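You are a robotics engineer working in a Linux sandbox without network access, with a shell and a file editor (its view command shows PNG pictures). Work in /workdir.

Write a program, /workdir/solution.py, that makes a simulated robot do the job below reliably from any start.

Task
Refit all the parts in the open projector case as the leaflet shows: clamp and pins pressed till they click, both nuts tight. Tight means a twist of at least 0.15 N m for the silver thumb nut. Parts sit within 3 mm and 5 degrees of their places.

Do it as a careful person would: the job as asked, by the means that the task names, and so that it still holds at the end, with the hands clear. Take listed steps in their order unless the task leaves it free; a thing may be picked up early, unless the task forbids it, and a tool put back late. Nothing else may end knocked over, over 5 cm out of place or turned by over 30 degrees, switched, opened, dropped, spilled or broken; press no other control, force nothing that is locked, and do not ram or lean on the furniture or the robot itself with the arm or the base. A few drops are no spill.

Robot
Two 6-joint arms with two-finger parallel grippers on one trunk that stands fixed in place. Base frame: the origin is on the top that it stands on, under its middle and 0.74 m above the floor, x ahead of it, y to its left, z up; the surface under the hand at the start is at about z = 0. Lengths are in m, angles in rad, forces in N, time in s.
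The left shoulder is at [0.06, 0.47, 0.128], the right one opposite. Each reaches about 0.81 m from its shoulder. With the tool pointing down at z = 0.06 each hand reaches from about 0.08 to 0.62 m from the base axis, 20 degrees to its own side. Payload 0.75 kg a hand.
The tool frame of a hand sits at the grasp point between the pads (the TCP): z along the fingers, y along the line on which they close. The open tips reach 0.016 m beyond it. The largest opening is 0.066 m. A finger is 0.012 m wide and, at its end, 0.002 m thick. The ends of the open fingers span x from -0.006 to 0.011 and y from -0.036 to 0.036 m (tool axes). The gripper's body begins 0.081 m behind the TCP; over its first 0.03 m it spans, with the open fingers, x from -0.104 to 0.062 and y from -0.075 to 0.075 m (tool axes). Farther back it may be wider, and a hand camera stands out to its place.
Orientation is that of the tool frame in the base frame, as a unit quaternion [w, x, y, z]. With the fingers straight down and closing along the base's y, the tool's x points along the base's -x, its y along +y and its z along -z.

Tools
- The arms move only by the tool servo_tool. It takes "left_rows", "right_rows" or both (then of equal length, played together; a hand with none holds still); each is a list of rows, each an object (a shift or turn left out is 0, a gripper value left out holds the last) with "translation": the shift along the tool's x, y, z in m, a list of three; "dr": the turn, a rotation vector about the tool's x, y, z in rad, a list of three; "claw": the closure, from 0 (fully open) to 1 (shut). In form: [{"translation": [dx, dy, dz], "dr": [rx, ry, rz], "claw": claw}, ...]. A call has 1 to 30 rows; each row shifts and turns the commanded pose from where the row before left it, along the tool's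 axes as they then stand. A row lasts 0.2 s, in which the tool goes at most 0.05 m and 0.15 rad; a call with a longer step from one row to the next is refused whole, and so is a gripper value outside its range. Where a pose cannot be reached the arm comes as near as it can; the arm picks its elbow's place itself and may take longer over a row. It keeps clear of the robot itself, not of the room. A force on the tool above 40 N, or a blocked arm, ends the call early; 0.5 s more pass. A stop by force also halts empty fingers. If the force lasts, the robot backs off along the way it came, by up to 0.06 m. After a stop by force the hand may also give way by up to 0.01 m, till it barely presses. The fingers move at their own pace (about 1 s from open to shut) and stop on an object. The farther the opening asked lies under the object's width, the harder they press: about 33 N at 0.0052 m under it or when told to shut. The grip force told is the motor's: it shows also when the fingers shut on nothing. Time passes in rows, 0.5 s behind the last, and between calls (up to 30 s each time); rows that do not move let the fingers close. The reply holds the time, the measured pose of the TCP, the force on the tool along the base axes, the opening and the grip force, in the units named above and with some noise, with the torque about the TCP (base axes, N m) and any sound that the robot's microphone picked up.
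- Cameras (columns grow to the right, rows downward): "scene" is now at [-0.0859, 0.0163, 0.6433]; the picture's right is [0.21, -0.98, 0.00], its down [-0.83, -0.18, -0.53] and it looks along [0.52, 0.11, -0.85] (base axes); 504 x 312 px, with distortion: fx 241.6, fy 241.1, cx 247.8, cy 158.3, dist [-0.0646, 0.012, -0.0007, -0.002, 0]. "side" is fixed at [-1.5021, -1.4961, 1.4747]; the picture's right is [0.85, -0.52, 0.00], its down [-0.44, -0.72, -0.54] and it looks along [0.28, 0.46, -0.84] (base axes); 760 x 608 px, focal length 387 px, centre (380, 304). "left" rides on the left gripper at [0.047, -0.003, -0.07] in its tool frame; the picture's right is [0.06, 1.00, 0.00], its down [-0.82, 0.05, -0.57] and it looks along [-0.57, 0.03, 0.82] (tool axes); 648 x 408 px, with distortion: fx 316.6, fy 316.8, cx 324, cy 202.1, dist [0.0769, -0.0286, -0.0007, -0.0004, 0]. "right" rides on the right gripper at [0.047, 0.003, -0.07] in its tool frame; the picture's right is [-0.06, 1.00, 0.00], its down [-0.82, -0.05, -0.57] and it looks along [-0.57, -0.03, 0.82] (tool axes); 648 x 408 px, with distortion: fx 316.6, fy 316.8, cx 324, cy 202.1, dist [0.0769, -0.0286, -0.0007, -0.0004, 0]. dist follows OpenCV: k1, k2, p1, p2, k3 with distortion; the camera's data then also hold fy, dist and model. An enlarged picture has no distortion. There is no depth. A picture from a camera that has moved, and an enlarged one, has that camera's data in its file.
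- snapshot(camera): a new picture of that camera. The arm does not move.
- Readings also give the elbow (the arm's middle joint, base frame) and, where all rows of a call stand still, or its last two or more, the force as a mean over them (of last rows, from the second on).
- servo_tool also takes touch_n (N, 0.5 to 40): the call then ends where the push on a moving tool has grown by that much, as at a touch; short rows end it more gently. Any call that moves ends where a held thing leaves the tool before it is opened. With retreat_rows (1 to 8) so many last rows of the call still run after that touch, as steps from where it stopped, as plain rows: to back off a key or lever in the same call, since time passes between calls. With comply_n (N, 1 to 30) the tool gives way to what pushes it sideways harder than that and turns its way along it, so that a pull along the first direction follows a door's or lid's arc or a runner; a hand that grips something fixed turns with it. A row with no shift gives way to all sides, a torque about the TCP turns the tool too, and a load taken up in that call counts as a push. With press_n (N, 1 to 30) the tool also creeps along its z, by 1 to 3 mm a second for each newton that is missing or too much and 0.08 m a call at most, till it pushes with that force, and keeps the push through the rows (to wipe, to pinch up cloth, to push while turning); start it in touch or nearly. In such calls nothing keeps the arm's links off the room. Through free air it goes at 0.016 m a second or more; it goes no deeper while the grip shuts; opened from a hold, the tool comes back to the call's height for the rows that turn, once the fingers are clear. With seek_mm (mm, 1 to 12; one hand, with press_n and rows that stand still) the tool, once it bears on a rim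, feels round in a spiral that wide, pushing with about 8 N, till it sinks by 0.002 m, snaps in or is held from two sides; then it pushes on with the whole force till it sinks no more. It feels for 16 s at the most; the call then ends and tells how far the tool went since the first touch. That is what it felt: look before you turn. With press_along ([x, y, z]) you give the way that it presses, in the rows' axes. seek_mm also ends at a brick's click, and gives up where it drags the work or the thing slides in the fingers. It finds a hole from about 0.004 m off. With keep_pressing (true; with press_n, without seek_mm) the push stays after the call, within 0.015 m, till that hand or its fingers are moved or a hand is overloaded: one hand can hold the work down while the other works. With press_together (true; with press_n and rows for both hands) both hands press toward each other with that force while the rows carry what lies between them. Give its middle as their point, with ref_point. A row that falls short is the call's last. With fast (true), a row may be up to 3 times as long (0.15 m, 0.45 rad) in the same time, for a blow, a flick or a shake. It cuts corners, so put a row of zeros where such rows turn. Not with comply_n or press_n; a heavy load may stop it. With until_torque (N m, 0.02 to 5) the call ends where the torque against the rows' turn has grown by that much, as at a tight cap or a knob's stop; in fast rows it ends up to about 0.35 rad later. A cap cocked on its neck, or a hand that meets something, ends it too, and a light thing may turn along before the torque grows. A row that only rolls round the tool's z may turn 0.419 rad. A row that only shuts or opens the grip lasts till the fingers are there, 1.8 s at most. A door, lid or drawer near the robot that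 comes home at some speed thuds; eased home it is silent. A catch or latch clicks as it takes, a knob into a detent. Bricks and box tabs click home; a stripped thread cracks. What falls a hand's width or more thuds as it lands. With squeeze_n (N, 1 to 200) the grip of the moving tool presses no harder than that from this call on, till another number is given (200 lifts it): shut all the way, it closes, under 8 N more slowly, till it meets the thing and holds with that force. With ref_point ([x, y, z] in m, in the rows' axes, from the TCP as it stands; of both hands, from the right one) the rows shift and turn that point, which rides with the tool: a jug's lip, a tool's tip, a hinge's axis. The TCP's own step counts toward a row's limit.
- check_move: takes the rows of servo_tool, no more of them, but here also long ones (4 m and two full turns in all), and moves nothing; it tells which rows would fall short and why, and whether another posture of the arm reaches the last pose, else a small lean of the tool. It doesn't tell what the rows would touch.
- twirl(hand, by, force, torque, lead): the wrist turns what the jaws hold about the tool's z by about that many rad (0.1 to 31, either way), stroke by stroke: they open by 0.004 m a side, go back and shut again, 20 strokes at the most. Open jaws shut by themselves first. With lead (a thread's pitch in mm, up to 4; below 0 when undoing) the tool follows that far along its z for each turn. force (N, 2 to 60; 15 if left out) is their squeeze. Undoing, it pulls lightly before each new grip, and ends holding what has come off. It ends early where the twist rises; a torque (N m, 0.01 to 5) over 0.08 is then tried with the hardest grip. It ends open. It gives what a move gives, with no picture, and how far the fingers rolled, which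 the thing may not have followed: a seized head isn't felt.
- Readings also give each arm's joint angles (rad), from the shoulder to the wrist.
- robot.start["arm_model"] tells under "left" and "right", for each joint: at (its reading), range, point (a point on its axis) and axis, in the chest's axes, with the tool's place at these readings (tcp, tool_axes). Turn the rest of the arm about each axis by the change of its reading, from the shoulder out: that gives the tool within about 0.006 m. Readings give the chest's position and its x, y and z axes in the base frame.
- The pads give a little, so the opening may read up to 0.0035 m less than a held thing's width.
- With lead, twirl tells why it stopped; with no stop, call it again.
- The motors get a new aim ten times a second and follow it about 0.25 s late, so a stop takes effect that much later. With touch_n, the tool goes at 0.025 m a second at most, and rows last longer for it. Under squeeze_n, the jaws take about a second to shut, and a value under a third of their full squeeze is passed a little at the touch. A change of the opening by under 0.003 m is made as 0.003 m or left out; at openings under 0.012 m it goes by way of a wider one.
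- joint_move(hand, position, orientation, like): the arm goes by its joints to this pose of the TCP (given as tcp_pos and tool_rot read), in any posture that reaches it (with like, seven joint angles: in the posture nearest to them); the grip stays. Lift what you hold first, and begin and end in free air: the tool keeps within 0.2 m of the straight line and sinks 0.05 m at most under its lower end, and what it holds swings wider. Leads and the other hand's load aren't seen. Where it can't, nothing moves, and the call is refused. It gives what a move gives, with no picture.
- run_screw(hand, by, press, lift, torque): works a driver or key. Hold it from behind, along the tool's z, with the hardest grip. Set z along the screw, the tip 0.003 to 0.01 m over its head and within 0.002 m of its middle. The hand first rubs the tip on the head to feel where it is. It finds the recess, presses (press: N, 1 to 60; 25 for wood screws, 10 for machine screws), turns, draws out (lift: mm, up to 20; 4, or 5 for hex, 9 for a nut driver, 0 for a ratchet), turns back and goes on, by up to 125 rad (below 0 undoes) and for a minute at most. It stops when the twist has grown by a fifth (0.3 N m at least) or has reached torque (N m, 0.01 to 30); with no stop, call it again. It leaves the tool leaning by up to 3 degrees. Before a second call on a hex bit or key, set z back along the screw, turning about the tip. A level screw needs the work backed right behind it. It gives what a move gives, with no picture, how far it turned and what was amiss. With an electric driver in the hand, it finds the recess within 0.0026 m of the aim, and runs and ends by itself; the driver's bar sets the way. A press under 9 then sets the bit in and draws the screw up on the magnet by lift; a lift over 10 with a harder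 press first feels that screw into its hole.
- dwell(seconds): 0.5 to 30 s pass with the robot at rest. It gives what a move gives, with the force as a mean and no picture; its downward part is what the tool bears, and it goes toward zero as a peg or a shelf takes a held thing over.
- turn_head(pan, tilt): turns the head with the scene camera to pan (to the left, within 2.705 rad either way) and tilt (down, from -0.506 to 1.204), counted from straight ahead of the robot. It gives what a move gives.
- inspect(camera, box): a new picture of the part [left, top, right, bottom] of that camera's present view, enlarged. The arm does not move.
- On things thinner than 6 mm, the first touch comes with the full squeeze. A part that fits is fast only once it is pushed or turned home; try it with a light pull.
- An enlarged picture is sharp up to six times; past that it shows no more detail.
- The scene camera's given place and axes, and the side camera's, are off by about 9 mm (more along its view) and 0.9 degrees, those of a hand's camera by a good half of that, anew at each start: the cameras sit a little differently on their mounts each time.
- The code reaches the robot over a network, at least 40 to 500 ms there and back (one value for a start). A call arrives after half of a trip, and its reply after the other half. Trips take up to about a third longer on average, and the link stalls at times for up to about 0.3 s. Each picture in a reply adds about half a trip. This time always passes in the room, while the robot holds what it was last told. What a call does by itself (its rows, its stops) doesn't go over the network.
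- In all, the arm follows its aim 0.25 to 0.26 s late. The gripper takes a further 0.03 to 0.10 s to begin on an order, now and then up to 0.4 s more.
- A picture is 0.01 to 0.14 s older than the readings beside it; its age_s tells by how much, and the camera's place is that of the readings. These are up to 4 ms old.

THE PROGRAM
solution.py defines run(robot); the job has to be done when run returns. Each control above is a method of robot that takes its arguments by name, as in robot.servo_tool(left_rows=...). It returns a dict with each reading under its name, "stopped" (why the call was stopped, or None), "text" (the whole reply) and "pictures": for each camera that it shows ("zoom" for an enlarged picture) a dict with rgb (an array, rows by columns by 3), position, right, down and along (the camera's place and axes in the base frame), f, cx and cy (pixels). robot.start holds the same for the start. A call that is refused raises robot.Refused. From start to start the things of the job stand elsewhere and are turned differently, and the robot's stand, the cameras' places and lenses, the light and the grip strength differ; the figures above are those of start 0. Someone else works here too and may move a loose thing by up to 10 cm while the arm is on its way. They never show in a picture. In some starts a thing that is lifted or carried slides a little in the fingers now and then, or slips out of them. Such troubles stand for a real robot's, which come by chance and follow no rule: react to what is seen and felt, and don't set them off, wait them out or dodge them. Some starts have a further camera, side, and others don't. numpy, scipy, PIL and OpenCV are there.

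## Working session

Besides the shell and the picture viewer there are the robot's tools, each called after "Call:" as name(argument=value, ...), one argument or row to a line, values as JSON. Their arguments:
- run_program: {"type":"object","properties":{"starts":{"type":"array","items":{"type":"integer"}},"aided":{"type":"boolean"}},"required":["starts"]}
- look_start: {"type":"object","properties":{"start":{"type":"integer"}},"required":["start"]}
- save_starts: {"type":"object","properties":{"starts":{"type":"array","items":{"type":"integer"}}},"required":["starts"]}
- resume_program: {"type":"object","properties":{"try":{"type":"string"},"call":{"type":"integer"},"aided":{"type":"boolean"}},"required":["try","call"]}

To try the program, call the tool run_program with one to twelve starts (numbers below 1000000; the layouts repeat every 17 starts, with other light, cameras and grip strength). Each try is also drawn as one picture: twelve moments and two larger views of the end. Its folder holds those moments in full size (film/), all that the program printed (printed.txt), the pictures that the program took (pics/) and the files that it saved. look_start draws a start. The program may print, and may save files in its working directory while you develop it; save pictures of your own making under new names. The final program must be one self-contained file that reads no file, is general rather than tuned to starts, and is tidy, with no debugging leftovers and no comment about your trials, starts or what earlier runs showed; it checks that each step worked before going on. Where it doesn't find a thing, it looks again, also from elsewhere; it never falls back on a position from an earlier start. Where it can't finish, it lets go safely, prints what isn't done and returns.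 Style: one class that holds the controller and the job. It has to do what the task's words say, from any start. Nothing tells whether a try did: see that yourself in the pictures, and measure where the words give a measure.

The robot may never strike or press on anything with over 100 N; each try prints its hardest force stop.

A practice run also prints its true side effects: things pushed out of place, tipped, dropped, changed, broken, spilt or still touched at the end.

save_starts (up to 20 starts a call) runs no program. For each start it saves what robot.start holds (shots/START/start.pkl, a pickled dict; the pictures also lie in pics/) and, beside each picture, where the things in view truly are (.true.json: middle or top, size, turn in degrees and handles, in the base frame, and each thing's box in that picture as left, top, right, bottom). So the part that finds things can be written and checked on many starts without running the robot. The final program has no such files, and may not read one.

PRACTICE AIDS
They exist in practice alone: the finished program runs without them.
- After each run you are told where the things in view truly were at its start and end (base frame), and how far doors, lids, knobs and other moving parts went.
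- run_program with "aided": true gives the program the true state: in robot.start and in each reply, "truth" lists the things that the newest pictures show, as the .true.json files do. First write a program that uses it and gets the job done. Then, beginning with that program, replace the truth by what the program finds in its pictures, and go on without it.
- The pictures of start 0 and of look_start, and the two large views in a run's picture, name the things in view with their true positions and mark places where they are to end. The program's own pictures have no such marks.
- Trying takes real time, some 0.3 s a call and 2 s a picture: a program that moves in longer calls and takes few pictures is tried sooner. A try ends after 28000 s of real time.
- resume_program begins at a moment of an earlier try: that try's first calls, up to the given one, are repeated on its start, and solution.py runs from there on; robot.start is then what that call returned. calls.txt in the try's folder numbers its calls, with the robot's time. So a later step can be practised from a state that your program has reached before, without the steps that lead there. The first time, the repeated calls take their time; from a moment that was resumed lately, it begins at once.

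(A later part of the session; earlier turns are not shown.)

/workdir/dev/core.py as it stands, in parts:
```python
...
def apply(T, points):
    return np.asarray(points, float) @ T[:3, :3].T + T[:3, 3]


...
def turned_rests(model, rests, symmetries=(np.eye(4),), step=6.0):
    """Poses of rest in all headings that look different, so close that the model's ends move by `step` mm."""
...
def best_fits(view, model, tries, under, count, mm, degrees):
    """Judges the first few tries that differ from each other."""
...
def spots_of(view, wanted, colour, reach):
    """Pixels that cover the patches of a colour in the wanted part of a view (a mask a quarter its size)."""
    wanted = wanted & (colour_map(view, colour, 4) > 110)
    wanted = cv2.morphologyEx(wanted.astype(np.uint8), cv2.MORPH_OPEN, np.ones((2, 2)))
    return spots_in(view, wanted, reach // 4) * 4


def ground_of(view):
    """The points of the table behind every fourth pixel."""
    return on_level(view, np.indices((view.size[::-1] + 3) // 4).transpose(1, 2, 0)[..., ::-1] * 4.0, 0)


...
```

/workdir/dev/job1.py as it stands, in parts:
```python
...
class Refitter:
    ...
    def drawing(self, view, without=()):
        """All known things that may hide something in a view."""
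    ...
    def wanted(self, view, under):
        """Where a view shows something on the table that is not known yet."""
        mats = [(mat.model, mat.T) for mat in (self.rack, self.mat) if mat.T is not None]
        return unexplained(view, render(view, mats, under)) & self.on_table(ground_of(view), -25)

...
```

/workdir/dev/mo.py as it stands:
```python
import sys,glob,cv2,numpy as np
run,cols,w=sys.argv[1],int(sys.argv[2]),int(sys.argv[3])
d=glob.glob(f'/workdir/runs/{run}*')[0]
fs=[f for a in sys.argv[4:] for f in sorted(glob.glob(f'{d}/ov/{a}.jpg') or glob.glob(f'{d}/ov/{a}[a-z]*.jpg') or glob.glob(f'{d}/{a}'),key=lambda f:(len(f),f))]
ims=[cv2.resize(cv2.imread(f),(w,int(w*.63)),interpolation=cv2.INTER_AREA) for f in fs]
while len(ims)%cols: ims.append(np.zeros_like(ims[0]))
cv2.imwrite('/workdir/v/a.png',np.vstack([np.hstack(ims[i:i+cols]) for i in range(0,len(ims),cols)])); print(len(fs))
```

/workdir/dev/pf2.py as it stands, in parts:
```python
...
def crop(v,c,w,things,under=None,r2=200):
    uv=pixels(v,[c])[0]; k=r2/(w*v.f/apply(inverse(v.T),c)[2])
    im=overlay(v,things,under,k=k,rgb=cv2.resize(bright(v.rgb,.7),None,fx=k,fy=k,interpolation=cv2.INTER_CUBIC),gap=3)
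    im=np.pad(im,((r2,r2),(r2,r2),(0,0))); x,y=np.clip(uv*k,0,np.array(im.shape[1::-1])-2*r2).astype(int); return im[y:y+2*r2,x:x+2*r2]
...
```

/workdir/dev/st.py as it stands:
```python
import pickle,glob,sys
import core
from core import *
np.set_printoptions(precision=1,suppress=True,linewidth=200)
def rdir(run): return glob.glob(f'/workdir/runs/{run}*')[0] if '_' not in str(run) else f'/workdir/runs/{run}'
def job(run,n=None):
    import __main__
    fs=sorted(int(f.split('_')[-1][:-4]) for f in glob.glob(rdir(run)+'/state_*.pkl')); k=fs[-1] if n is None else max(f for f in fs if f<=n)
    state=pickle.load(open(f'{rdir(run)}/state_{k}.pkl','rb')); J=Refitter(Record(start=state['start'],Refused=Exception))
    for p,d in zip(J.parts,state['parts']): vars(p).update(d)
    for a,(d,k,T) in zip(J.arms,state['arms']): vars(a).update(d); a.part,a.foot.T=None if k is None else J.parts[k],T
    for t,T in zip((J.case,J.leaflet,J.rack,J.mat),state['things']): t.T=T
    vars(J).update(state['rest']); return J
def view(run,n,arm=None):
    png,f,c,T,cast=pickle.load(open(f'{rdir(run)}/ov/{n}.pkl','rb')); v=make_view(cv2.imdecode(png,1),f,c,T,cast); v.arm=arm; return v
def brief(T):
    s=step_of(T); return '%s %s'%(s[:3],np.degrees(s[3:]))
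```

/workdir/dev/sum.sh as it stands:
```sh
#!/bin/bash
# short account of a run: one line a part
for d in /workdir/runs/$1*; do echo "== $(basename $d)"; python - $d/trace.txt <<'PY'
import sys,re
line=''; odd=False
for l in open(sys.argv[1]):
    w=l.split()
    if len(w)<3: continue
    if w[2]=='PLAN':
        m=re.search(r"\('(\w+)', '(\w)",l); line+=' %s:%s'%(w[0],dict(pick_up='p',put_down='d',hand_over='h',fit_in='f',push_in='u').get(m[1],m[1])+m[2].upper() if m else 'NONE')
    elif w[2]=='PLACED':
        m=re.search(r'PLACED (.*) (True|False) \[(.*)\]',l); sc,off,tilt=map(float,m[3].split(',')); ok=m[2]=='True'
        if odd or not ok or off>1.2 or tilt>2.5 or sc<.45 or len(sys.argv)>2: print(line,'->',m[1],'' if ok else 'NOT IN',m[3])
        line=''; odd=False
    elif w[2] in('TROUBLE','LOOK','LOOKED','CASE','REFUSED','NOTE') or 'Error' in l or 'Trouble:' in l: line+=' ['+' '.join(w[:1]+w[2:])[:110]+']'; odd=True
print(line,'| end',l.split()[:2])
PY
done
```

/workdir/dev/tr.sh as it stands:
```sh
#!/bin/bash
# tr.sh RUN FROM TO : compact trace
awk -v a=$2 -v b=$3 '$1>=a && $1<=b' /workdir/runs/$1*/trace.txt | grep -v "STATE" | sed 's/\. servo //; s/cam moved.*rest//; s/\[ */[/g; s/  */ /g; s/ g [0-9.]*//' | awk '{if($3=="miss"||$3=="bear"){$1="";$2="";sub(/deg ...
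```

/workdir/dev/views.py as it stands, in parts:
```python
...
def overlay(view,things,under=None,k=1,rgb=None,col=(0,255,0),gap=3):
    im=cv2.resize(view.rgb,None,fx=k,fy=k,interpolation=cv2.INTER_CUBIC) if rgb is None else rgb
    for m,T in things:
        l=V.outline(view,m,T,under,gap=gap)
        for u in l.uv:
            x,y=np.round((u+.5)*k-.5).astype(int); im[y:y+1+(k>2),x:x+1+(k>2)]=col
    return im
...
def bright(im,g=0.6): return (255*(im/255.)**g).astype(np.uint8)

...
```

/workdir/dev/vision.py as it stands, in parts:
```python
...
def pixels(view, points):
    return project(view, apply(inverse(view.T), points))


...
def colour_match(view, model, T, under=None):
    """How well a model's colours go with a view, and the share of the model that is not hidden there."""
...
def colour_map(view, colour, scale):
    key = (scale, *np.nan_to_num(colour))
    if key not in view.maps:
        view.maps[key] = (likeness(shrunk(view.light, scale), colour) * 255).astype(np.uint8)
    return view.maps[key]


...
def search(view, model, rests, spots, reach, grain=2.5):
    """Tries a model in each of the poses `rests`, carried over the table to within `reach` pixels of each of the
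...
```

Call:
run_program(
  starts=[11,12,13,14,15,16],
  aided=true,
)

```text
start 11: the program ran to its end; ended at 1785 s after 1270 calls; force stops 0; side effects: none; picture: runs/020_start11/film.png
truly, at the start (base frame, m): open projector case middle [0.35, 0.19, 0.038], turned -90.0 degrees; blue fresnel lens middle [0.233, 0.479, 0.034], turned -87.0 degrees; red heat glass middle [0.228, 0.567, 0.034], turned -87.0 degrees; green picture panel middle [0.235, 0.435, 0.034], turned -87.0 degrees; yellow fresnel lens middle [0.231, 0.523, 0.034], turned -87.0 degrees; orange folding mirror middle [0.319, 0.484, 0.034], turned -87.0 degrees; white air filter middle [0.314, 0.572, 0.033], turned -87.0 degrees; cooling fan middle [0.513, 0.24, 0.025], turned 151.0 degrees; brown power board middle [0.087, 0.204, 0.01], turned 40.0 degrees; finned lamp block middle [0.51, 0.448, 0.025], turned 148.0 degrees; light funnel middle [0.43, 0.538, 0.024], turned -79.0 degrees; lens barrel middle [0.294, -0.065, 0.029], turned 10.0 degrees; optics cover middle [0.453, -0.082, 0.01], turned -89.0 degrees; green main board middle [0.594, -0.161, 0.009], turned -120.0 degrees; round speaker middle [0.403, -0.231, 0.012], turned 23.0 degrees; round speaker middle [0.511, 0.018, 0.012], turned -117.0 degrees
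truly, at the end (base frame, m): open projector case middle [0.349, 0.191, 0.038], turned -90.0 degrees; blue fresnel lens middle [0.404, 0.236, 0.034], turned -90.0 degrees; red heat glass middle [0.404, 0.212, 0.034], turned 90.0 degrees; green picture panel middle [0.404, 0.188, 0.034], turned -90.0 degrees; yellow fresnel lens middle [0.404, 0.164, 0.034], turned -90.0 degrees; orange folding mirror middle [0.404, 0.091, 0.034], turned -45.0 degrees; white air filter middle [0.331, 0.336, 0.033], turned 90.0 degrees; cooling fan middle [0.331, 0.303, 0.033], turned 90.0 degrees; brown power board middle [0.255, 0.196, 0.034], turned -180.0 degrees; finned lamp block middle [0.404, 0.324, 0.033], turned -90.0 degrees; light funnel middle [0.404, 0.278, 0.032], turned -90.0 degrees; lens barrel middle [0.277, 0.091, 0.035], turned -90.0 degrees; optics cover middle [0.403, 0.2, 0.07], turned 90.0 degrees; green main board middle [0.303, 0.195, 0.037], turned -90.0 degrees; round speaker middle [0.264, 0.322, 0.02], turned 66.0 degrees; round speaker middle [0.264, 0.269, 0.02], turned 49.0 degrees
All parts are fitted.

start 12: the program ran to its end; ended at 589 s after 482 calls; force stops 0; side effects: none; picture: runs/020_start12/film.png
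truly, at the start (base frame, m): open projector case middle [0.35, 0.17, 0.038], turned -90.0 degrees; blue fresnel lens middle [0.272, 0.489, 0.034], turned -99.0 degrees; red heat glass middle [0.285, 0.576, 0.034], turned -99.0 degrees; green picture panel middle [0.265, 0.446, 0.034], turned -99.0 degrees; yellow fresnel lens middle [0.278, 0.533, 0.034], turned -99.0 degrees; orange folding mirror middle [0.357, 0.476, 0.034], turned -99.0 degrees; white air filter middle [0.37, 0.563, 0.033], turned -99.0 degrees; cooling fan middle [0.576, 0.437, 0.025], turned 54.0 degrees; brown power board middle [0.498, 0.306, 0.01], turned 92.0 degrees; finned lamp block middle [0.66, 0.447, 0.025], turned 173.0 degrees; light funnel middle [0.518, 0.22, 0.024], turned 63.0 degrees; lens barrel middle [0.133, 0.249, 0.024], turned -153.0 degrees; optics cover middle [0.476, -0.083, 0.01], turned -101.0 degrees; green main board middle [0.496, -0.207, 0.009], turned -173.0 degrees; round speaker middle [0.378, -0.184, 0.012], turned -93.0 degrees; round speaker middle [0.143, -0.173, 0.012], turned 77.0 degrees
truly, at the end (base frame, m): open projector case middle [0.35, 0.17, 0.038], turned -90.0 degrees; blue fresnel lens middle [0.404, 0.215, 0.034], turned -90.0 degrees; red heat glass middle [0.405, 0.191, 0.034], turned 91.0 degrees; green picture panel middle [0.405, 0.167, 0.034], turned -90.0 degrees; yellow fresnel lens middle [0.405, 0.143, 0.034], turned -90.0 degrees; orange folding mirror middle [0.404, 0.07, 0.034], turned -45.0 degrees; white air filter middle [0.368, 0.563, 0.033], turned -99.0 degrees; cooling fan middle [0.576, 0.437, 0.025], turned 54.0 degrees; brown power board middle [0.498, 0.306, 0.01], turned 92.0 degrees; finned lamp block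 middle [0.405, 0.303, 0.033], turned -91.0 degrees; light funnel middle [0.405, 0.257, 0.032], turned -90.0 degrees; lens barrel middle [0.278, 0.069, 0.035], turned -89.0 degrees; optics cover middle [0.476, -0.083, 0.01], turned -101.0 degrees; green main board middle [0.496, -0.207, 0.009], turned -173.0 degrees; round speaker middle [0.378, -0.184, 0.012], turned -93.0 degrees; round speaker middle [0.143, -0.173, 0.012], turned 77.0 degrees
Not fitted: clamp, fan, filter, power board, first speaker, second speaker, main board, first pin, second pin, cover, first nut, second nut.

start 13: the program ran to its end; ended at 2094 s after 1288 calls; force stops 0; side effects: none; picture: runs/020_start13/film.png
truly, at the start (base frame, m): open projector case middle [0.307, 0.2, 0.038], turned 8.0 degrees; blue fresnel lens middle [0.214, 0.441, 0.034], turned -92.0 degrees; red heat glass middle [0.217, 0.529, 0.034], turned -92.0 degrees; green picture panel middle [0.213, 0.397, 0.034], turned -92.0 degrees; yellow fresnel lens middle [0.216, 0.485, 0.034], turned -92.0 degrees; orange folding mirror middle [0.3, 0.438, 0.034], turned -92.0 degrees; white air filter middle [0.303, 0.526, 0.033], turned -92.0 degrees; cooling fan middle [0.239, 0.59, 0.025], turned -71.0 degrees; brown power board middle [0.554, 0.533, 0.01], turned -156.0 degrees; finned lamp block middle [0.564, 0.444, 0.025], turned 95.0 degrees; light funnel middle [0.42, 0.451, 0.024], turned -124.0 degrees; lens barrel middle [0.291, -0.052, 0.033], turned -40.0 degrees; optics cover middle [0.457, -0.034, 0.01], turned 135.0 degrees; green main board middle [0.527, -0.366, 0.009], turned 11.0 degrees; round speaker middle [0.598, -0.181, 0.012], turned -90.0 degrees; round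 speaker middle [0.432, -0.209, 0.012], turned -71.0 degrees
truly, at the end (base frame, m): open projector case middle [0.306, 0.201, 0.038], turned 8.0 degrees; blue fresnel lens middle [0.253, 0.25, 0.034], turned -172.0 degrees; red heat glass middle [0.277, 0.252, 0.034], turned -172.0 degrees; green picture panel middle [0.301, 0.256, 0.034], turned -172.0 degrees; yellow fresnel lens middle [0.325, 0.259, 0.034], turned -172.0 degrees; orange folding mirror middle [0.397, 0.269, 0.034], turned 53.0 degrees; white air filter middle [0.165, 0.163, 0.033], turned -172.0 degrees; cooling fan middle [0.197, 0.168, 0.033], turned 8.0 degrees; brown power board middle [0.314, 0.107, 0.034], turned -82.0 degrees; finned lamp block middle [0.166, 0.237, 0.033], turned 8.0 degrees; light funnel middle [0.212, 0.243, 0.032], turned 8.0 degrees; lens barrel middle [0.414, 0.144, 0.035], turned 8.0 degrees; optics cover middle [0.29, 0.254, 0.07], turned -173.0 degrees; green main board middle [0.307, 0.155, 0.037], turned -172.0 degrees; round speaker middle [0.24, 0.105, 0.02], turned 93.0 degrees; round speaker middle [0.187, 0.099, 0.02], turned -96.0 degrees
All parts are fitted.

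start 14: the program ran to its end; ended at 1237 s after 896 calls; force stops 0; side effects: none; picture: runs/020_start14/film.png
truly, at the start (base frame, m): open projector case middle [0.388, 0.169, 0.038], turned -99.0 degrees; blue fresnel lens middle [0.262, 0.464, 0.034], turned -95.0 degrees; red heat glass middle [0.271, 0.551, 0.034], turned -95.0 degrees; green picture panel middle [0.258, 0.42, 0.034], turned -95.0 degrees; yellow fresnel lens middle [0.267, 0.507, 0.034], turned -95.0 degrees; orange folding mirror middle [0.348, 0.456, 0.034], turned -95.0 degrees; white air filter middle [0.356, 0.543, 0.033], turned -95.0 degrees; cooling fan middle [0.194, 0.353, 0.025], turned -79.0 degrees; brown power board middle [0.478, 0.551, 0.01], turned -103.0 degrees; finned lamp block middle [0.094, 0.27, 0.025], turned 150.0 degrees; light funnel middle [0.457, 0.41, 0.024], turned -130.0 degrees; lens barrel middle [0.201, -0.104, 0.03], turned 144.0 degrees; optics cover middle [0.428, -0.087, 0.01], turned -90.0 degrees; green main board middle [0.322, -0.323, 0.009], turned -61.0 degrees; round speaker middle [0.493, -0.176, 0.012], turned -48.0 degrees; round speaker middle [0.601, -0.151, 0.012], turned -143.0 degrees
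truly, at the end (base frame, m): open projector case middle [0.388, 0.169, 0.038], turned -99.0 degrees; blue fresnel lens middle [0.449, 0.205, 0.034], turned -99.0 degrees; red heat glass middle [0.445, 0.181, 0.034], turned -99.0 degrees; green picture panel middle [0.441, 0.157, 0.034], turned -99.0 degrees; yellow fresnel lens middle [0.438, 0.134, 0.034], turned -99.0 degrees; orange folding mirror middle [0.426, 0.062, 0.034], turned -54.0 degrees; white air filter middle [0.354, 0.543, 0.033], turned -95.0 degrees; cooling fan middle [0.194, 0.353, 0.025], turned -79.0 degrees; brown power board middle [0.478, 0.551, 0.01], turned -103.0 degrees; finned lamp block middle [0.463, 0.292, 0.033], turned -99.0 degrees; light funnel middle [0.456, 0.246, 0.032], turned -99.0 degrees; lens barrel middle [0.301, 0.082, 0.035], turned -99.0 degrees; optics cover middle [0.428, -0.087, 0.01], turned -90.0 degrees; green main board middle [0.322, -0.323, 0.009], turned -61.0 degrees; round speaker middle [0.493, -0.176, 0.012], turned -48.0 degrees; round speaker middle [0.601, -0.151, 0.012], turned -143.0 degrees
Not fitted: fan, filter, power board, first speaker, second speaker, main board, first pin, second pin, cover, first nut, second nut.

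start 15: the program ran to its end; ended at 1585 s after 1059 calls; force stops 0; side effects: none; picture: runs/020_start15/film.png
truly, at the start (base frame, m): open projector case middle [0.362, 0.178, 0.038], turned -90.0 degrees; blue fresnel lens middle [0.282, 0.438, 0.034], turned -90.0 degrees; red heat glass middle [0.281, 0.526, 0.034], turned -90.0 degrees; green picture panel middle [0.282, 0.394, 0.034], turned -90.0 degrees; yellow fresnel lens middle [0.282, 0.482, 0.034], turned -90.0 degrees; orange folding mirror middle [0.368, 0.439, 0.034], turned -90.0 degrees; white air filter middle [0.367, 0.527, 0.033], turned -90.0 degrees; cooling fan middle [0.196, 0.14, 0.025], turned 4.0 degrees; brown power board middle [0.424, 0.506, 0.014], turned 169.0 degrees; finned lamp block middle [0.509, 0.553, 0.025], turned 161.0 degrees; light funnel middle [0.466, 0.398, 0.024], turned 28.0 degrees; lens barrel middle [0.609, -0.122, 0.024], turned 96.0 degrees; optics cover middle [0.462, -0.063, 0.01], turned -81.0 degrees; green main board middle [0.415, -0.222, 0.009], turned -45.0 degrees; round speaker middle [0.5, -0.339, 0.012], turned 175.0 degrees; round speaker middle [0.199, -0.293, 0.012], turned 131.0 degrees
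truly, at the end (base frame, m): open projector case middle [0.362, 0.178, 0.038], turned -90.0 degrees; blue fresnel lens middle [0.418, 0.223, 0.034], turned -90.0 degrees; red heat glass middle [0.417, 0.199, 0.034], turned -90.0 degrees; green picture panel middle [0.417, 0.174, 0.034], turned -90.0 degrees; yellow fresnel lens middle [0.417, 0.15, 0.034], turned -90.0 degrees; orange folding mirror middle [0.417, 0.078, 0.034], turned -45.0 degrees; white air filter middle [0.344, 0.323, 0.033], turned -90.0 degrees; cooling fan middle [0.344, 0.29, 0.033], turned 90.0 degrees; brown power board middle [0.268, 0.183, 0.034], turned -180.0 degrees; finned lamp block middle [0.418, 0.31, 0.033], turned -90.0 degrees; light funnel middle [0.417, 0.264, 0.032], turned -90.0 degrees; lens barrel middle [0.291, 0.078, 0.035], turned -90.0 degrees; optics cover middle [0.462, -0.063, 0.01], turned -81.0 degrees; green main board middle [0.316, 0.183, 0.037], turned 90.0 degrees; round speaker middle [0.278, 0.256, 0.02], turned -92.0 degrees; round speaker middle [0.278, 0.309, 0.02], turned 126.0 degrees
Not fitted: second pin, cover, first nut, second nut.

start 16: the program ran to its end; ended at 1757 s after 1295 calls; force stops 0; side effects: none; picture: runs/020_start16/film.png
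truly, at the start (base frame, m): open projector case middle [0.358, 0.263, 0.038], turned -88.0 degrees; blue fresnel lens middle [0.226, 0.527, 0.034], turned -89.0 degrees; red heat glass middle [0.225, 0.615, 0.034], turned -89.0 degrees; green picture panel middle [0.227, 0.483, 0.034], turned -89.0 degrees; yellow fresnel lens middle [0.226, 0.571, 0.034], turned -89.0 degrees; orange folding mirror middle [0.312, 0.528, 0.034], turned -89.0 degrees; white air filter middle [0.311, 0.616, 0.033], turned -89.0 degrees; cooling fan middle [0.389, 0.662, 0.025], turned 163.0 degrees; brown power board middle [0.561, 0.524, 0.01], turned 179.0 degrees; finned lamp block middle [0.408, 0.556, 0.025], turned -120.0 degrees; light funnel middle [0.439, 0.477, 0.024], turned 163.0 degrees; lens barrel middle [0.208, 0.01, 0.031], turned -95.0 degrees; optics cover middle [0.455, 0.018, 0.01], turned 105.0 degrees; green main board middle [0.397, -0.195, 0.009], turned 179.0 degrees; round speaker middle [0.52, -0.101, 0.012], turned -81.0 degrees; round speaker middle [0.517, 0.227, 0.012], turned 89.0 degrees
truly, at the end (base frame, m): open projector case middle [0.386, 0.259, 0.038], turned -91.0 degrees; blue fresnel lens middle [0.442, 0.303, 0.034], turned -91.0 degrees; red heat glass middle [0.441, 0.279, 0.034], turned -91.0 degrees; green picture panel middle [0.441, 0.255, 0.034], turned -91.0 degrees; yellow fresnel lens middle [0.44, 0.231, 0.034], turned -91.0 degrees; orange folding mirror middle [0.438, 0.158, 0.034], turned -46.0 degrees; white air filter middle [0.371, 0.405, 0.035], turned -91.0 degrees; cooling fan middle [0.37, 0.372, 0.033], turned -91.0 degrees; brown power board middle [0.291, 0.266, 0.034], turned 179.0 degrees; finned lamp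 block middle [0.443, 0.391, 0.033], turned -92.0 degrees; light funnel middle [0.443, 0.346, 0.032], turned -91.0 degrees; lens barrel middle [0.312, 0.161, 0.035], turned -91.0 degrees; optics cover middle [0.442, 0.267, 0.07], turned 89.0 degrees; green main board middle [0.34, 0.265, 0.037], turned -91.0 degrees; round speaker middle [0.303, 0.339, 0.02], turned -113.0 degrees; round speaker middle [0.304, 0.392, 0.02], turned 1.0 degrees
Not fitted: second nut.
```

```bash
cd /workdir; dev/sum.sh 020 | cut -c1-900
```

```text
== 020_start11
 833:pR 847:hL 868:fL -> first pin  0.57, 4.01, 2.63
 898:pR 914:hL 934:fL -> second pin  0.57, 3.82, 4.98
 [1123 CASE MOVED [-0.7 -0.9 0. ] [0. 0. 0.1]] 1123:pR 1138:dR 1151:pL 1165:fL -> second nut  0.69, 0.28, 0.71
 | end ['1270', '1785']
== 020_start12
 453:pR [457 TROUBLE the clamp is not where it was] [457 LOOK ROUND, missing ['clamp']] [475 LOOKED ROUND, missing []] 476:NONE [476 TROUBLE there is no way to bring the clamp to its place] 477:NONE [477 TROUBLE there is no way to bring the clamp to its place] 478:NONE [478 TROUBLE there is no way to bring the clamp to its place] 479:NONE [479 TROUBLE there is no way to bring the clamp to its place] 480:NONE [480 TROUBLE there is no way to bring the clamp to its place] 481:NONE [481 TROUBLE there is no way to bring the clamp to its place] 482:NONE [482 TROUBLE there is no way to bring the clamp to its place] | end ['482', '571']
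== 020_start13
 369:pL 385:fL -> lens barrel  0.76, 1.69, 0.77
 452:pR [456 TROUBLE the clamp has moved] 457:pR 470:hL 489:fL -> clamp  0.75, 0.11, 0.56
 516:pL 529:fL -> fan NOT IN 0.7, 3.26, 1.12
 936:pR 950:hL 968:fL -> second pin  0.61, 1.38, 5.26
 1034:pL 1048:fL -> first nut  0.73, 1.52, 1.37
 | end ['1288', '2094']
== 020_start14
 115:pL 128:fL [129 TROUBLE the left arm was stopped: stopped in row 7 (left hand): the held thing left the tool; the commande] [129 LOOK ROUND, missing ['lamp block']] [148 LOOKED ROUND, missing ['second pin']] 149:pL 166:fL -> lamp block  0.82, 0.1, 0.23
 383:pL 397:fL -> lens barrel NOT IN 0.69, 3.32, 0.56
 425:pL 439:fL -> lens barrel NOT IN 0.71, 2.94, 0.42
 470:pL 483:fL -> lens barrel NOT IN 0.69, 3.17, 0.58
 521:pL 534:fL -> lens barrel NOT IN 0.7, 3.13, 0.71
 561:pL 574:fL -> lens barrel NOT IN 0.66, 3.24, 0.35
 605:pL 618:fL -> lens barrel NOT IN 0.69, 3.1, 0.25
 794:pL [806 TROUBLE the fingers did not get the fan] 807:pL [818 TROUBLE the fingers did not get the fan] 819:pL [829 TROUBLE the fingers did not get the fan] 830:pL [840 TROUBLE the fingers did not get the fan] 841:pL [853 TROUBLE the fingers did not get the fan] 854:pL [866 TROUBLE the fingers did not get the fan] 867:pL [880 TROUBLE the fingers did not get the fan] 881:pL [895 TROUBLE the fingers did not get the fan] | end ['896', '1237']
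== 020_start15
 643:pL 657:dL [665 LOOK ROUND, missing ['power board']] [683 LOOKED ROUND, missing []] 684:pR 699:hL 719:fL -> power board  0.56, 0.23, 0.57
 1051:NONE [1051 TROUBLE there is no way to bring the second pin to its place] 1052:NONE [1052 TROUBLE there is no way to bring the second pin to its place] 1053:NONE [1053 TROUBLE there is no way to bring the second pin to its place] 1054:NONE [1054 TROUBLE there is no way to bring the second pin to its place] 1055:NONE [1055 TROUBLE there is no way to bring the second pin to its place] 1056:NONE [1056 TROUBLE there is no way to bring the second pin to its place] 1057:NONE [1057 TROUBLE there is no way to bring the second pin to its place] 1058:NONE [1058 TROUBLE there is no way to bring the second pin to its place] | end ['1059', '1585']
== 020_start16
 290:pL 303:fL -> yellow lens  0.67, 1.61, 2.11
 490:pL 505:fL -> fan  0.69, 1.51, 0.25
 620:pL 633:dL [641 LOOK ROUND, missing ['power board']] [659 LOOKED ROUND, missing []] 660:pR 673:hL 692:fL -> power board  0.56, 0.25, 0.3
 1168:pL 1182:fL [1276 TROUBLE the left arm was stopped: stopped in row 1 (left hand): the held thing left the tool; the command] [1278 CASE MOVED [-2.3 -2. 0. ] [0. 0. 0.9]] 1278:pL [1293 TROUBLE the left arm was stopped: stopped in row 6 (left hand): the held thing left the tool; the command] | end ['1295', '1757']
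```

```bash
cd /workdir/dev; export OMP_NUM_THREADS=1 OPENBLAS_NUM_THREADS=1; sed -i 's#/workdir/runs/$1\*/trace.txt#/workdir/runs/$1/trace.txt#' tr.sh; cat > sv.py <<'E'
"""sv.py RUN N_VIEW N_STATE [part index, half width mm] : scene picture with known parts outlined"""
from pf2 import *
def sv(run,n,m,k=None,w=120,r2=260):
    J=job(run,m); v=view(run,n)
    things=[(p.kind.model,p.T) for p in J.parts if p.T is not None]
    if k is None:
        im=overlay(v,things,None,gap=4,rgb=bright(v.rgb,.8)); return cv2.resize(im,None,fx=1400/im.shape[1],fy=1400/im.shape[1],interpolation=cv2.INTER_AREA)
    p=J.parts[k]; print(p.name,brief(p.T),p.quality,'up',p.T[2,:3].round(2))
    return crop(v,apply(p.T,p.kind.model.middle),w,things,None,r2)
if __name__=='__main__':
    a=sys.argv; cv2.imwrite('/workdir/v/a.png',sv(a[1],*map(int,a[2:]))[:,:,::-1])
E
./tr.sh 020_start12 452 476; ls ../runs/020_start12/ov | grep -E "^(45|47)[0-9]"| tr '\n' ' '; grep -n "LOOKED" ../runs/020_start15/trace.txt; python - <<'E'
from sv import *
a=[sv('020_start12',475,453,8,90,220),sv('020_start12',475,476,8,90,220),sv('020_start15',683,1051,16,70,220)]
b=cv2.imread(glob.glob('/workdir/runs/020_start12/ov/457look*')[0])[:,:,::-1]; b=cv2.resize(b,(int(b.shape[1]*440/b.shape[0]),440))
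cv2.imwrite('/workdir/v/a.png',np.hstack(a+[b])[:,:,::-1])
E
```

```text
452  PLACED mirror True [0.75, 0.29, 0.5]
453  PLAN clamp ('pick_up', 'right', 'cost 2.1', 'tilt 0', 'gap', 20.0) 12s
454  l 18 [290.2 432.6 304.5] F [4.1 -1.4 2.5] gap 13.0
455  r 1 [288.3 -433.2 299.8] F [0.2 -0.3 -0.3] gap 20.2
456  r 15 [464.2 -280.6 69.7] F [-2.6 -1.4 0.8] gap 20.2
457  look clamp False 0.01 [0. 0. 0.] [0. 0. 0.]
457  TROUBLE the clamp is not where it was
457  LOOK ROUND, missing ['clamp']
458  r 15 [290.5 -433.9 300.6] F [3.6 0. 2.4] gap 20.2
475  LOOKED ROUND, missing []
476  PLAN clamp None 1s
476  TROUBLE there is no way to bring the clamp to its place

450.pkl 450case.jpg 451.pkl 452.pkl 452place0.jpg 452place1.jpg 453.pkl 457.pkl 457look.jpg 475.pkl 476.pkl 477.pkl 478.pkl 479.pkl 937:683 990 LOOKED ROUND, missing []
clamp [ 452.1105 -321.491     7.7656] [-81.5484  44.9937 -44.9649] 0.7595579733203492 up [-0. -1.  0.]
clamp [ 375.3736 -508.7507    7.8319] [-87.5034 -25.3047  25.1154] 0.3847850278226372 up [ 0. -1. -0.]
second pin [ 677.1206 -102.7264    7.6511] [-66.5189  73.9491  72.7033] 0.3866683218024558 up [-1.    0.1  -0.01]
```

View /workdir/v/a.png

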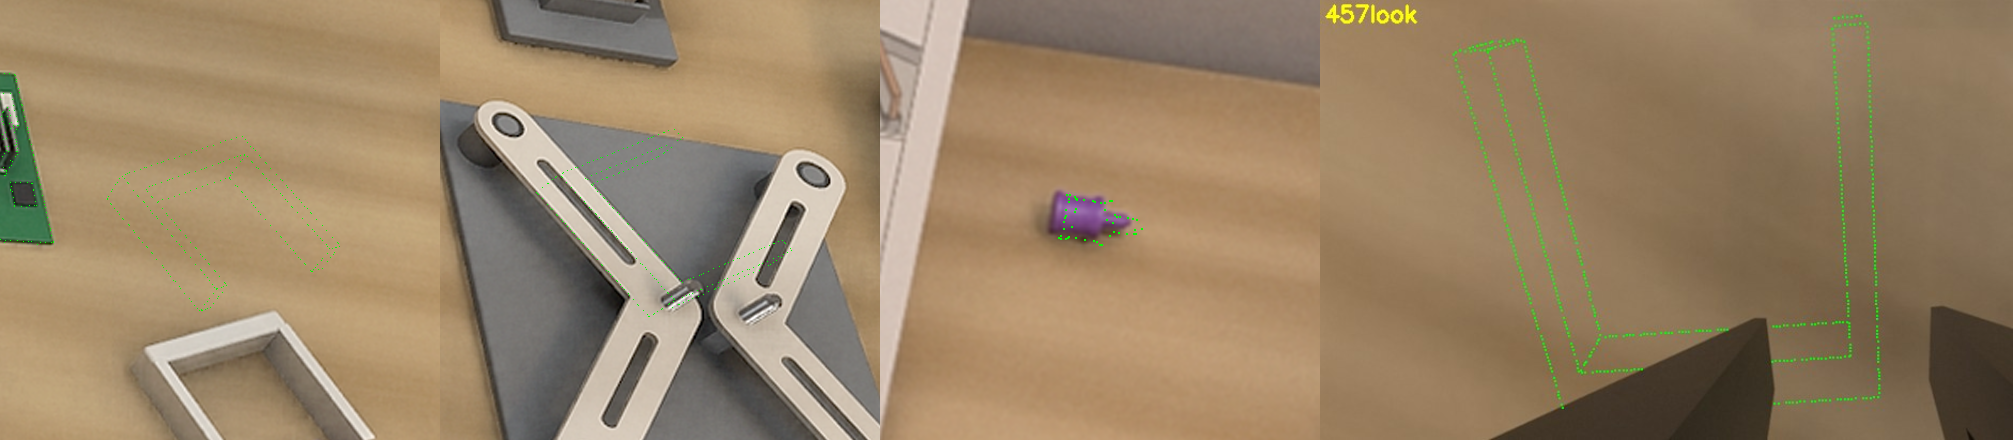

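```bash
cd /workdir/dev; export OMP_NUM_THREADS=1 OPENBLAS_NUM_THREADS=1; cat detect.py; python - <<'E'
from sv import *
fs=sorted(int(f.split('_')[-1][:-4]) for f in glob.glob(rdir('020_start15')+'/state_*.pkl'))
for n in (fs[0],643,684,1051):
    J=job('020_start15',n); print(n,[(p.T[:3,3].round(),round(p.quality,2)) for p in J.parts[15:17]])
E
```

```text
from vision import *
from parts import *


def turned_rests(model, rests, symmetries=(np.eye(4),), step=6.0):
    """Poses of rest in all headings that look different, so close that the model's ends move by `step` mm."""
    poses = []
    for rest in rests:
        span = 360 / sum(abs(rest[2, :3] @ S[:3, :3] @ rest[2, :3] - 1) < 1e-3 for S in symmetries)
        count = int(np.ceil(np.radians(span) * max(model.radius, 25) / step)) if span > 20 else 1
        poses += [turn('z', span * k / count) @ rest for k in range(count)]
    return poses


def leaning(model, rest, axis, degrees):
    T = turn(axis, degrees) @ rest
    return shift(0, 0, -apply(T, model.corners)[:, 2].min()) @ T


def judge(view, model, T, covariance, under, reaches=(8, 5, 3)):
    """Fits a model to a view, and rates how surely it is there (0 to 1)."""
    found = fit([view], model, T, covariance, reaches, [under], rough=0.2 if view.arm else 0)
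    match, found.share = colour_match(view, model, found.T, under)
    found.quality = found.score * match * min(1.0, 0.4 + found.share) * min(1.0, found.count / 30)
    return found


def upright_spread(T, mm, degrees, middle=(0, 0, 0)):
    """The covariance, in the frame T, for deviations along the base's axes and about the point `middle` of T."""
    A = adjoint(inverse(T) @ shift(*apply(T, middle)))
    return A @ spread(mm, degrees) @ A.T


def best_fits(view, model, tries, under, count, mm, degrees):
    """Judges the first few tries that differ from each other."""
    chosen = []
    for _, T in tries:
        apart = [np.linalg.norm(apply(T, model.middle) - apply(other, model.middle)) for other in chosen]
        near = [other for other, d in zip(chosen, apart) if d < 0.6 * model.radius]
        if len(near) < 4 and all(angle(T, other) > 20 or np.abs(T - other)[:3, 3].max() > 12 for other in near):
            chosen.append(T)
            if len(chosen) == count:
                break
    found = [judge(view, model, T, upright_spread(T, mm, degrees, model.middle), under, (12, 8, 5, 3)) for T in chosen]
    return sorted(found, key=lambda f: -f.quality)


def spots_of(view, wanted, colour, reach):
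    """Pixels that cover the patches of a colour in the wanted part of a view (a mask a quarter its size)."""
    wanted = wanted & (colour_map(view, colour, 4) > 110)
    wanted = cv2.morphologyEx(wanted.astype(np.uint8), cv2.MORPH_OPEN, np.ones((2, 2)))
    return spots_in(view, wanted, reach // 4) * 4


def ground_of(view):
    """The points of the table behind every fourth pixel."""
    return on_level(view, np.indices((view.size[::-1] + 3) // 4).transpose(1, 2, 0)[..., ::-1] * 4.0, 0)


def unexplained(view, drawn):
    """Which of every fourth pixel shows neither the table nor what is drawn there."""
    colours = drawn.colours[drawn.face[::4, ::4]]
    known = colour_map(view, WOOD, 4) > 100
    known |= np.isnan(colours[..., 0]) & (drawn.face[::4, ::4] > 0)
    for colour in map(tuple, np.unique(drawn.colours[~np.isnan(drawn.colours[:, 0])], axis=0)):
        rough = colour in (DARK, PAPER)
        here = cv2.dilate((colours == colour).all(2).astype(np.uint8), np.ones((3 + 4 * rough,) * 2)) > 0
        here &= (colour_map(view, colour, 4) > 90) | rough
        if colour in (SLATE, GREY) and here.any():
            level = view.light[::4, ::4, 1]
            here &= level > np.median(level[here]) - 0.25
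        known |= here
    return ~known


def covered(view, wanted, model, T):
    """The share of a model's picture that lies in the wanted part of a view."""
    small = Record(f=view.f / 4, centre=view.centre / 4, size=np.array(wanted.shape[::-1]), T=view.T)
    shown = render(small, [(model, T)]).face > 0
    return (wanted & shown).sum() / max(shown.sum(), 1)


def find_board(view, model, height, wanted, under, facing=180):
    """The best fits of a large thing that stands level on the table, turned by `facing` degrees at the most."""
    rests = [T for T in turned_rests(model, [shift(0, 0, height)], step=11) if angle(T, np.eye(4)) <= facing]
    tries = search(view, model, rests, spots_of(view, wanted, model.palette[0], 64), 64, 5)
    chosen = []
    for _, T in tries:
        if len(chosen) < 8 and all(angle(T, other) > 15 or np.abs(T - other)[:3, 3].max() > 40 for other in chosen):
            chosen.append(T)
    tries = [search(view, model, [T @ turn('z', a + b) for b in range(-4, 5)], pixels(view, apply(T, [model.middle])),
                    20)[0] for T in chosen for a in (0, 180) if a <= facing]
    return best_fits(view, model, sorted(tries, key=lambda t: -t[0]), under, 6, (8, 8, 6), (0.8, 0.8, 1.5))


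def walls_in(view):
    """The table's far edges, ahead and to the left, as (outward normal, distance): walls may stand there."""
    ground, wood, walls = ground_of(view).reshape(-1, 3), colour_map(view, WOOD, 4).ravel() > 128, []
    points = thinned(ground[wood & (np.linalg.norm(ground, axis=1) < 1400)], 6)
    for heading in (0, 90):
        edges = []
        for degrees in np.arange(heading - 8, heading + 8.1, 0.5):
            normal = turn('z', degrees)[:3, 0]
            counts = np.histogram(points @ normal, np.arange(500, 1101, 3))[0]
            drop = np.convolve(counts, np.r_[-np.ones(5), np.ones(5)], 'valid')
            beyond = np.cumsum(counts[::-1])[::-1][5:len(drop) + 5]
            k = (drop - 0.3 * beyond).argmax()
            edges.append(((drop - 0.3 * beyond)[k], normal, 515.0 + 3 * k))
        walls.append(max(edges, key=lambda edge: edge[0])[1:])
    return walls
74 [(array([ 562., -246.,    7.]), np.float64(0.44)), (array([ 677., -103.,    8.]), np.float64(0.39))]
643 [(array([ 562., -246.,    7.]), np.float64(0.44)), (array([ 677., -103.,    8.]), np.float64(0.39))]
684 [(array([ 562., -246.,    7.]), np.float64(0.44)), (array([ 677., -103.,    8.]), np.float64(0.39))]
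1051 [(array([307., 221.,  30.]), np.float64(0.49)), (array([ 677., -103.,    8.]), np.float64(0.39))]
```

```bash
cd /workdir/dev; export OMP_NUM_THREADS=1 OPENBLAS_NUM_THREADS=1; python - <<'E'
from sv import *
J=job('020_start12',476); v=view('020_start12',475); p=J.parts[8]; p.T=None; kind=p.kind
under=J.drawing(v); w0=J.wanted(v,under); wanted=w0&(ground_of(v)[...,1]>-470)
cm=colour_map(v,kind.cue,4)
sp=spots_of(v,wanted,kind.cue,24); print(len(sp), v.cast)
tries=search(v,kind.model,turned_rests(kind.model,kind.rests[:1],kind.symmetries),sp,24,kind.grain)
for f in best_fits(v,kind.model,tries,under,12,5,7)[:5]: print(f.T[:3,3].round(),round(f.quality,2),round(f.score,2),colour_match(v,kind.model,f.T,under))
c=pixels(v,[(440,-380,8)])[0].astype(int)//4; s=np.s_[c[1]-70:c[1]+70,c[0]-90:c[0]+90]
im=np.hstack([v.rgb[::4,::4][s],np.dstack([wanted[s]*255,cm[s],cm[s]]).astype(np.uint8)])
cv2.imwrite('/workdir/v/a.png',cv2.resize(im,None,fx=3,fy=3)[:,:,::-1])
E
sed -n '/^def make_view/,/^def pixels/p;/^def likeness/,/^def [a-z]*_[a-z]*(/p;/^def colour_map/,/^$/p' vision.py | head -70
```

```text
137 [1.0357 0.9965 0.9678]
[ 363. -321.    7.] 0.74 0.8 (0.9187177419662476, np.float64(0.9968064519772487))
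[ 415. -289.   11.] 0.49 0.61 (0.8048579692840576, np.float64(0.973185801551689))
[ 403. -332.    8.] 0.38 0.47 (0.8150683641433716, np.float64(0.9679042166693546))
[346. 273.   7.] 0.25 0.48 (0.9015606641769409, np.float64(0.1876315835028938))
[426. 169.   4.] 0.23 0.36 (0.9128589630126953, np.float64(0.3022937457890118))
def make_view(rgb, f, centre, T, cast=1.0):
    """A picture without distortion, taken from the camera pose T, with its light evened out on the table's wood.
    Where it shows too little wood, the camera's colour cast is taken as given."""
    sample = rgb[::4, ::4].reshape(-1, 3) * cast + 1.0
    warmth, redness = np.log(sample[:, 0] / sample[:, 2]), np.log(sample[:, 0] / sample[:, 1])
    wood = (np.abs(warmth - 0.76) < 0.22) & (np.abs(redness - 0.39 * warmth) < 0.09) & (sample[:, 0] > 60)
    gain = cast * np.full(3, 165 / np.percentile(sample.mean(1), 90))
    if wood.mean() > 0.06:
        gain = WOOD / np.percentile(sample[wood], 60, axis=0)
        gain = cast * gain.mean() * np.clip(gain / gain.mean(), 0.88, 1.13)
    light = np.log(cv2.GaussianBlur(rgb.astype(np.float32), (0, 0), 0.8) * gain.astype(np.float32) + np.float32(20))
    return Record(rgb=rgb, light=light, f=f, centre=np.array(centre, float), T=T, size=np.array(rgb.shape[1::-1]),
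                  cast=gain / gain.mean() if wood.mean() > 0.35 else cast, maps={}, arm=None, doubt=0.001)


def likeness(light, colour):
def likeness(light, colour):
    """How well pixels go with a colour in any likely shade (0 to 1). A mirror's colour is unknown: not a number."""
    """How well pixels go with a colour in any likely shade (0 to 1). A mirror's colour is unknown: not a number."""
    if np.isnan(colour[0]):
    if np.isnan(colour[0]):
        return 1 - 0.4 * likeness(light, WOOD)
        return 1 - 0.4 * likeness(light, WOOD)
    if colour == WOOD:
    if colour == WOOD:
        red, green, blue = np.moveaxis(np.log(np.exp(light) - 18), -1, 0)
        red, green, blue = np.moveaxis(np.log(np.exp(light) - 18), -1, 0)
        off = ((red - blue - 0.76) / 0.2) ** 2 + ((red - green - 0.385 * (red - blue)) / 0.055) ** 2
        off = ((red - blue - 0.76) / 0.2) ** 2 + ((red - green - 0.385 * (red - blue)) / 0.055) ** 2
        return 1 / (1 + (off + (np.maximum(4.3 - red, 0) / 0.2) ** 2) ** 3)
        return 1 / (1 + (off + (np.maximum(4.3 - red, 0) / 0.2) ** 2) ** 3)
    tone = np.log(np.array(colour, np.float32) + 20)
    tone = np.log(np.array(colour, np.float32) + 20)
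    level, hue = light.mean(-1), tone - tone.mean()
    level, hue = light.mean(-1), tone - tone.mean()
    tint = light - level[..., None]
    tint = light - level[..., None]
    depth = np.clip(tint @ hue / (hue @ hue + 1e-6), 0.62, 1.45)
    depth = np.clip(tint @ hue / (hue @ hue + 1e-6), 0.62, 1.45)
    off = ((tint - depth[..., None] * hue) ** 2).sum(-1) / (0.11 ** 2 + 0.2 ** 2 * (hue @ hue))
    off = ((tint - depth[..., None] * hue) ** 2).sum(-1) / (0.11 ** 2 + 0.2 ** 2 * (hue @ hue))
    shade = np.maximum(np.abs(level - tone.mean() + 0.15) - 0.45, 0) / 0.2
    shade = np.maximum(np.abs(level - tone.mean() + 0.15) - 0.45, 0) / 0.2
    return 1 / (1 + 0.25 * (off + shade ** 2) ** 2)
    return 1 / (1 + 0.25 * (off + shade ** 2) ** 2)




def project(view, points):
def project(view, points):
    """Pixels of points given in the camera's frame."""
    """Pixels of points given in the camera's frame."""
    return points[..., :2] / np.maximum(points[..., 2:], 1e-3) * view.f + view.centre
    return points[..., :2] / np.maximum(points[..., 2:], 1e-3) * view.f + view.centre




def pixels(view, points):
def pixels(view, points):
    return project(view, apply(inverse(view.T), points))


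def rays(view, uv):
    uv = (np.asarray(uv, float) - view.centre) / view.f
    return np.concatenate([uv, np.ones_like(uv[..., :1])], -1) @ view.T[:3, :3].T


def on_level(view, uv, z):
```

View /workdir/v/a.png

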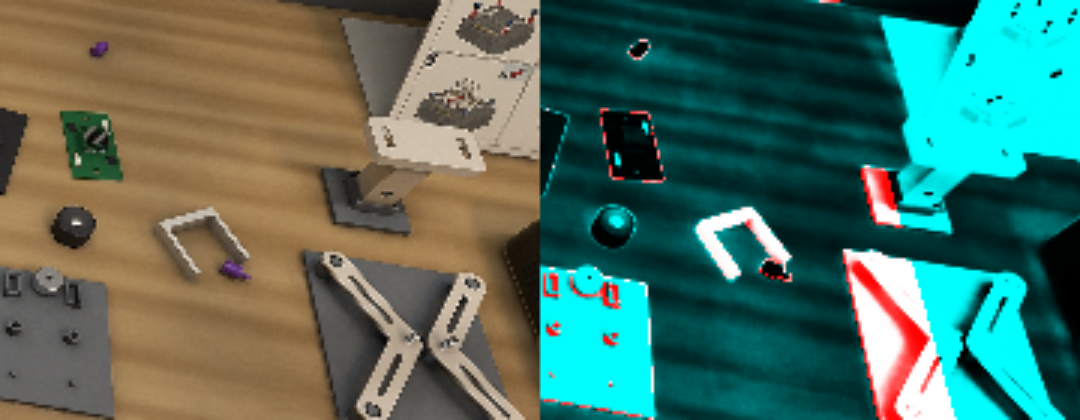

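```bash
cd /workdir/dev; export OMP_NUM_THREADS=1 OPENBLAS_NUM_THREADS=1; ./tr.sh 020_start14 397 424 110; ./tr.sh 020_start14 794 806 110; python mo.py 020_start14 4 440 '424place*' '79?look*' '80?look*' | tail -1
```

```text
397  PLAN lens barrel ('fit_in', 'left', 'cost 1.6', 'tilt 1', 'gap', 53.0) 0s
398  l 22 [310.6 80.3 82.7] F [4.7 -8. -2.2] gap 44.5
399  case l [0. 0.1 0.2] [-0.1 0.1 -0.1]
401  load 0.70 [0.1 0.2 0.2] [0. -0.5 0.3]
402  l 3 [310.9 81.2 75.9] F [0.7 0.1 1.9] gap 44.5 |  miss [-0.8 0.5 -4.6] 
403  l 2 [309.8 82.5 71.4] F [-1.5 1.8 0.3] gap 44.5 |  miss [0.3 -1. -0.1] 
404  l 1 [311.5 80.6 72.4] F [-4.7 5.8 -2.2] gap 44.5 |  miss [-1.4 1. -1. ] 
405  l 1 [310.5 81.7 72.6] F [3.2 -6.5 -3.1] gap 44.5 |  miss [-0.3 -0.2 -0.2] 
406  case l [0.6 0.4 1.1] [0.1 0.1 -0. ]
408  load 0.67 [-0. 0.1 -0. ] [-0. -0.1 0. ]
409  l 3 [310. 80.8 66.2] F [0.2 0.4 -0.6] gap 44.5 |  miss [0.5 -0. -0.2] 
410  l 2 [310.7 79.9 63.2] F [-4.3 5.6 -2.4] gap 44.5 |  miss [-0. 0.8 -0.2] 
411  l 2 [311. 80.5 60.9] F [1. 0. 0.4] gap 44.5 |  miss [-0.4 0.5 -0.9] 
412  l 2 [311.1 80.4 58.7] F [1.5 -1.5 1.9] gap 44.5 |  miss [-0.7 0.7 -1. ] 
413  l 2 [311.3 80.8 56.1] F [1.2 -0.9 1.7] gap 44.5 |  miss [-1.2 0.3 -0.6] 
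414  l 2 [311.5 81. 54.1] F [1.9 -1.8 0.7] gap 44.5 |  miss [-1.8 0.1 -1.2] 
415  l 2 [311.6 80.8 52. ] F [2.8 -1.8 1.8] gap 44.5 |  miss [-2.3 0.1 -1.1] 
416  l 2 [311.5 80.9 48. ] F [3.3 -1.2 -0.2] gap 44.5 |  miss [-2.6 -0. 0.8] 
417  l 2 [311.6 80.5 45.7] F [1.7 -2.1 1. ] Mz -0.09 gap 44.5 |  miss [-2.6 0.4 -0.9] 
418  l 2 [311.3 80.6 43.5] F [2. -0.5 0.8] gap 44.5 |  miss [-2.3 0.4 -1. ] 
419  l 2 [311.3 80.6 43. ] F [-1.3 3.6 4.2] Mz -0.09 gap 44.5 |  miss [-2.3 0.5 -2.7] 
420  l 1 [308.8 80.4 41.1] F [0.8 -0.3 2.6] gap 52.5
421  l 7 {'squeeze_n': 200} [311.1 80. 84.1] F [0.2 -1.1 -3.4] gap 52.5 |  miss [0. 0.9 0.9] 
422  case l [-0.1 0. -0. ] [-0. 0. -0.]
424  PLACED lens barrel False [0.69, 3.32, 0.56]


794  PLAN fan ('pick_up', 'left', 'cost 2.0', 'tilt 28', 'gap', 65.0) 2s
795  l 1 [298.9 86.7 144.4] F [0.4 -0.2 -4.2] gap 65.0
796  l 11 [420.8 -9.1 94.1] F [-6.1 7.7 0.5] gap 65.0
797  look fan True 0.55 [0.6 0.3 0.3] [0.5 0.9 0.5]
798  l 5 [422.3 -22.5 65.6] F [-6.2 6.9 1. ] Mz -0.12 gap 65.0 |  miss [0.3 0.4 -0.1] 
799  look fan True 0.46 [-0.6 -0.5 -0.4] [0.7 -2.1 0.3]
800  l 4 [423.3 -32.6 55.6] F [-2.4 2.5 1.3] Mz -0.09 gap 65.0 |  miss [-0.4 1.3 -2.4] 
801  l 2 [423.1 -31.1 54. ] F [-6.7 6.7 0.1] Mz 0.11 gap 65.0 |  miss [-0.1 -0.3 1.7] 
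802  l 3 [423.2 -34.1 46.5] F [-6.7 7.6 0.3] gap 65.0 |  miss [-0.5 -1.1 -0.2] 
803  l 1 [424.2 -36. 46.5] F [-0.9 1.4 0.9] gap 0.0
804  l 2 [424.2 -36.1 46.4] F [-0.9 1.5 1.4] gap 0.0
805  l 1 [424.1 -36. 46.1] F [0.3 -1.7 1.8] gap 65.5
806  l 7 [424.1 -9.5 91.2] F [8.7 -9. -0.9] gap 65.5 |  miss [0.4 -0.5 3.9] 
806  TROUBLE the fingers did not get the fan

5
```

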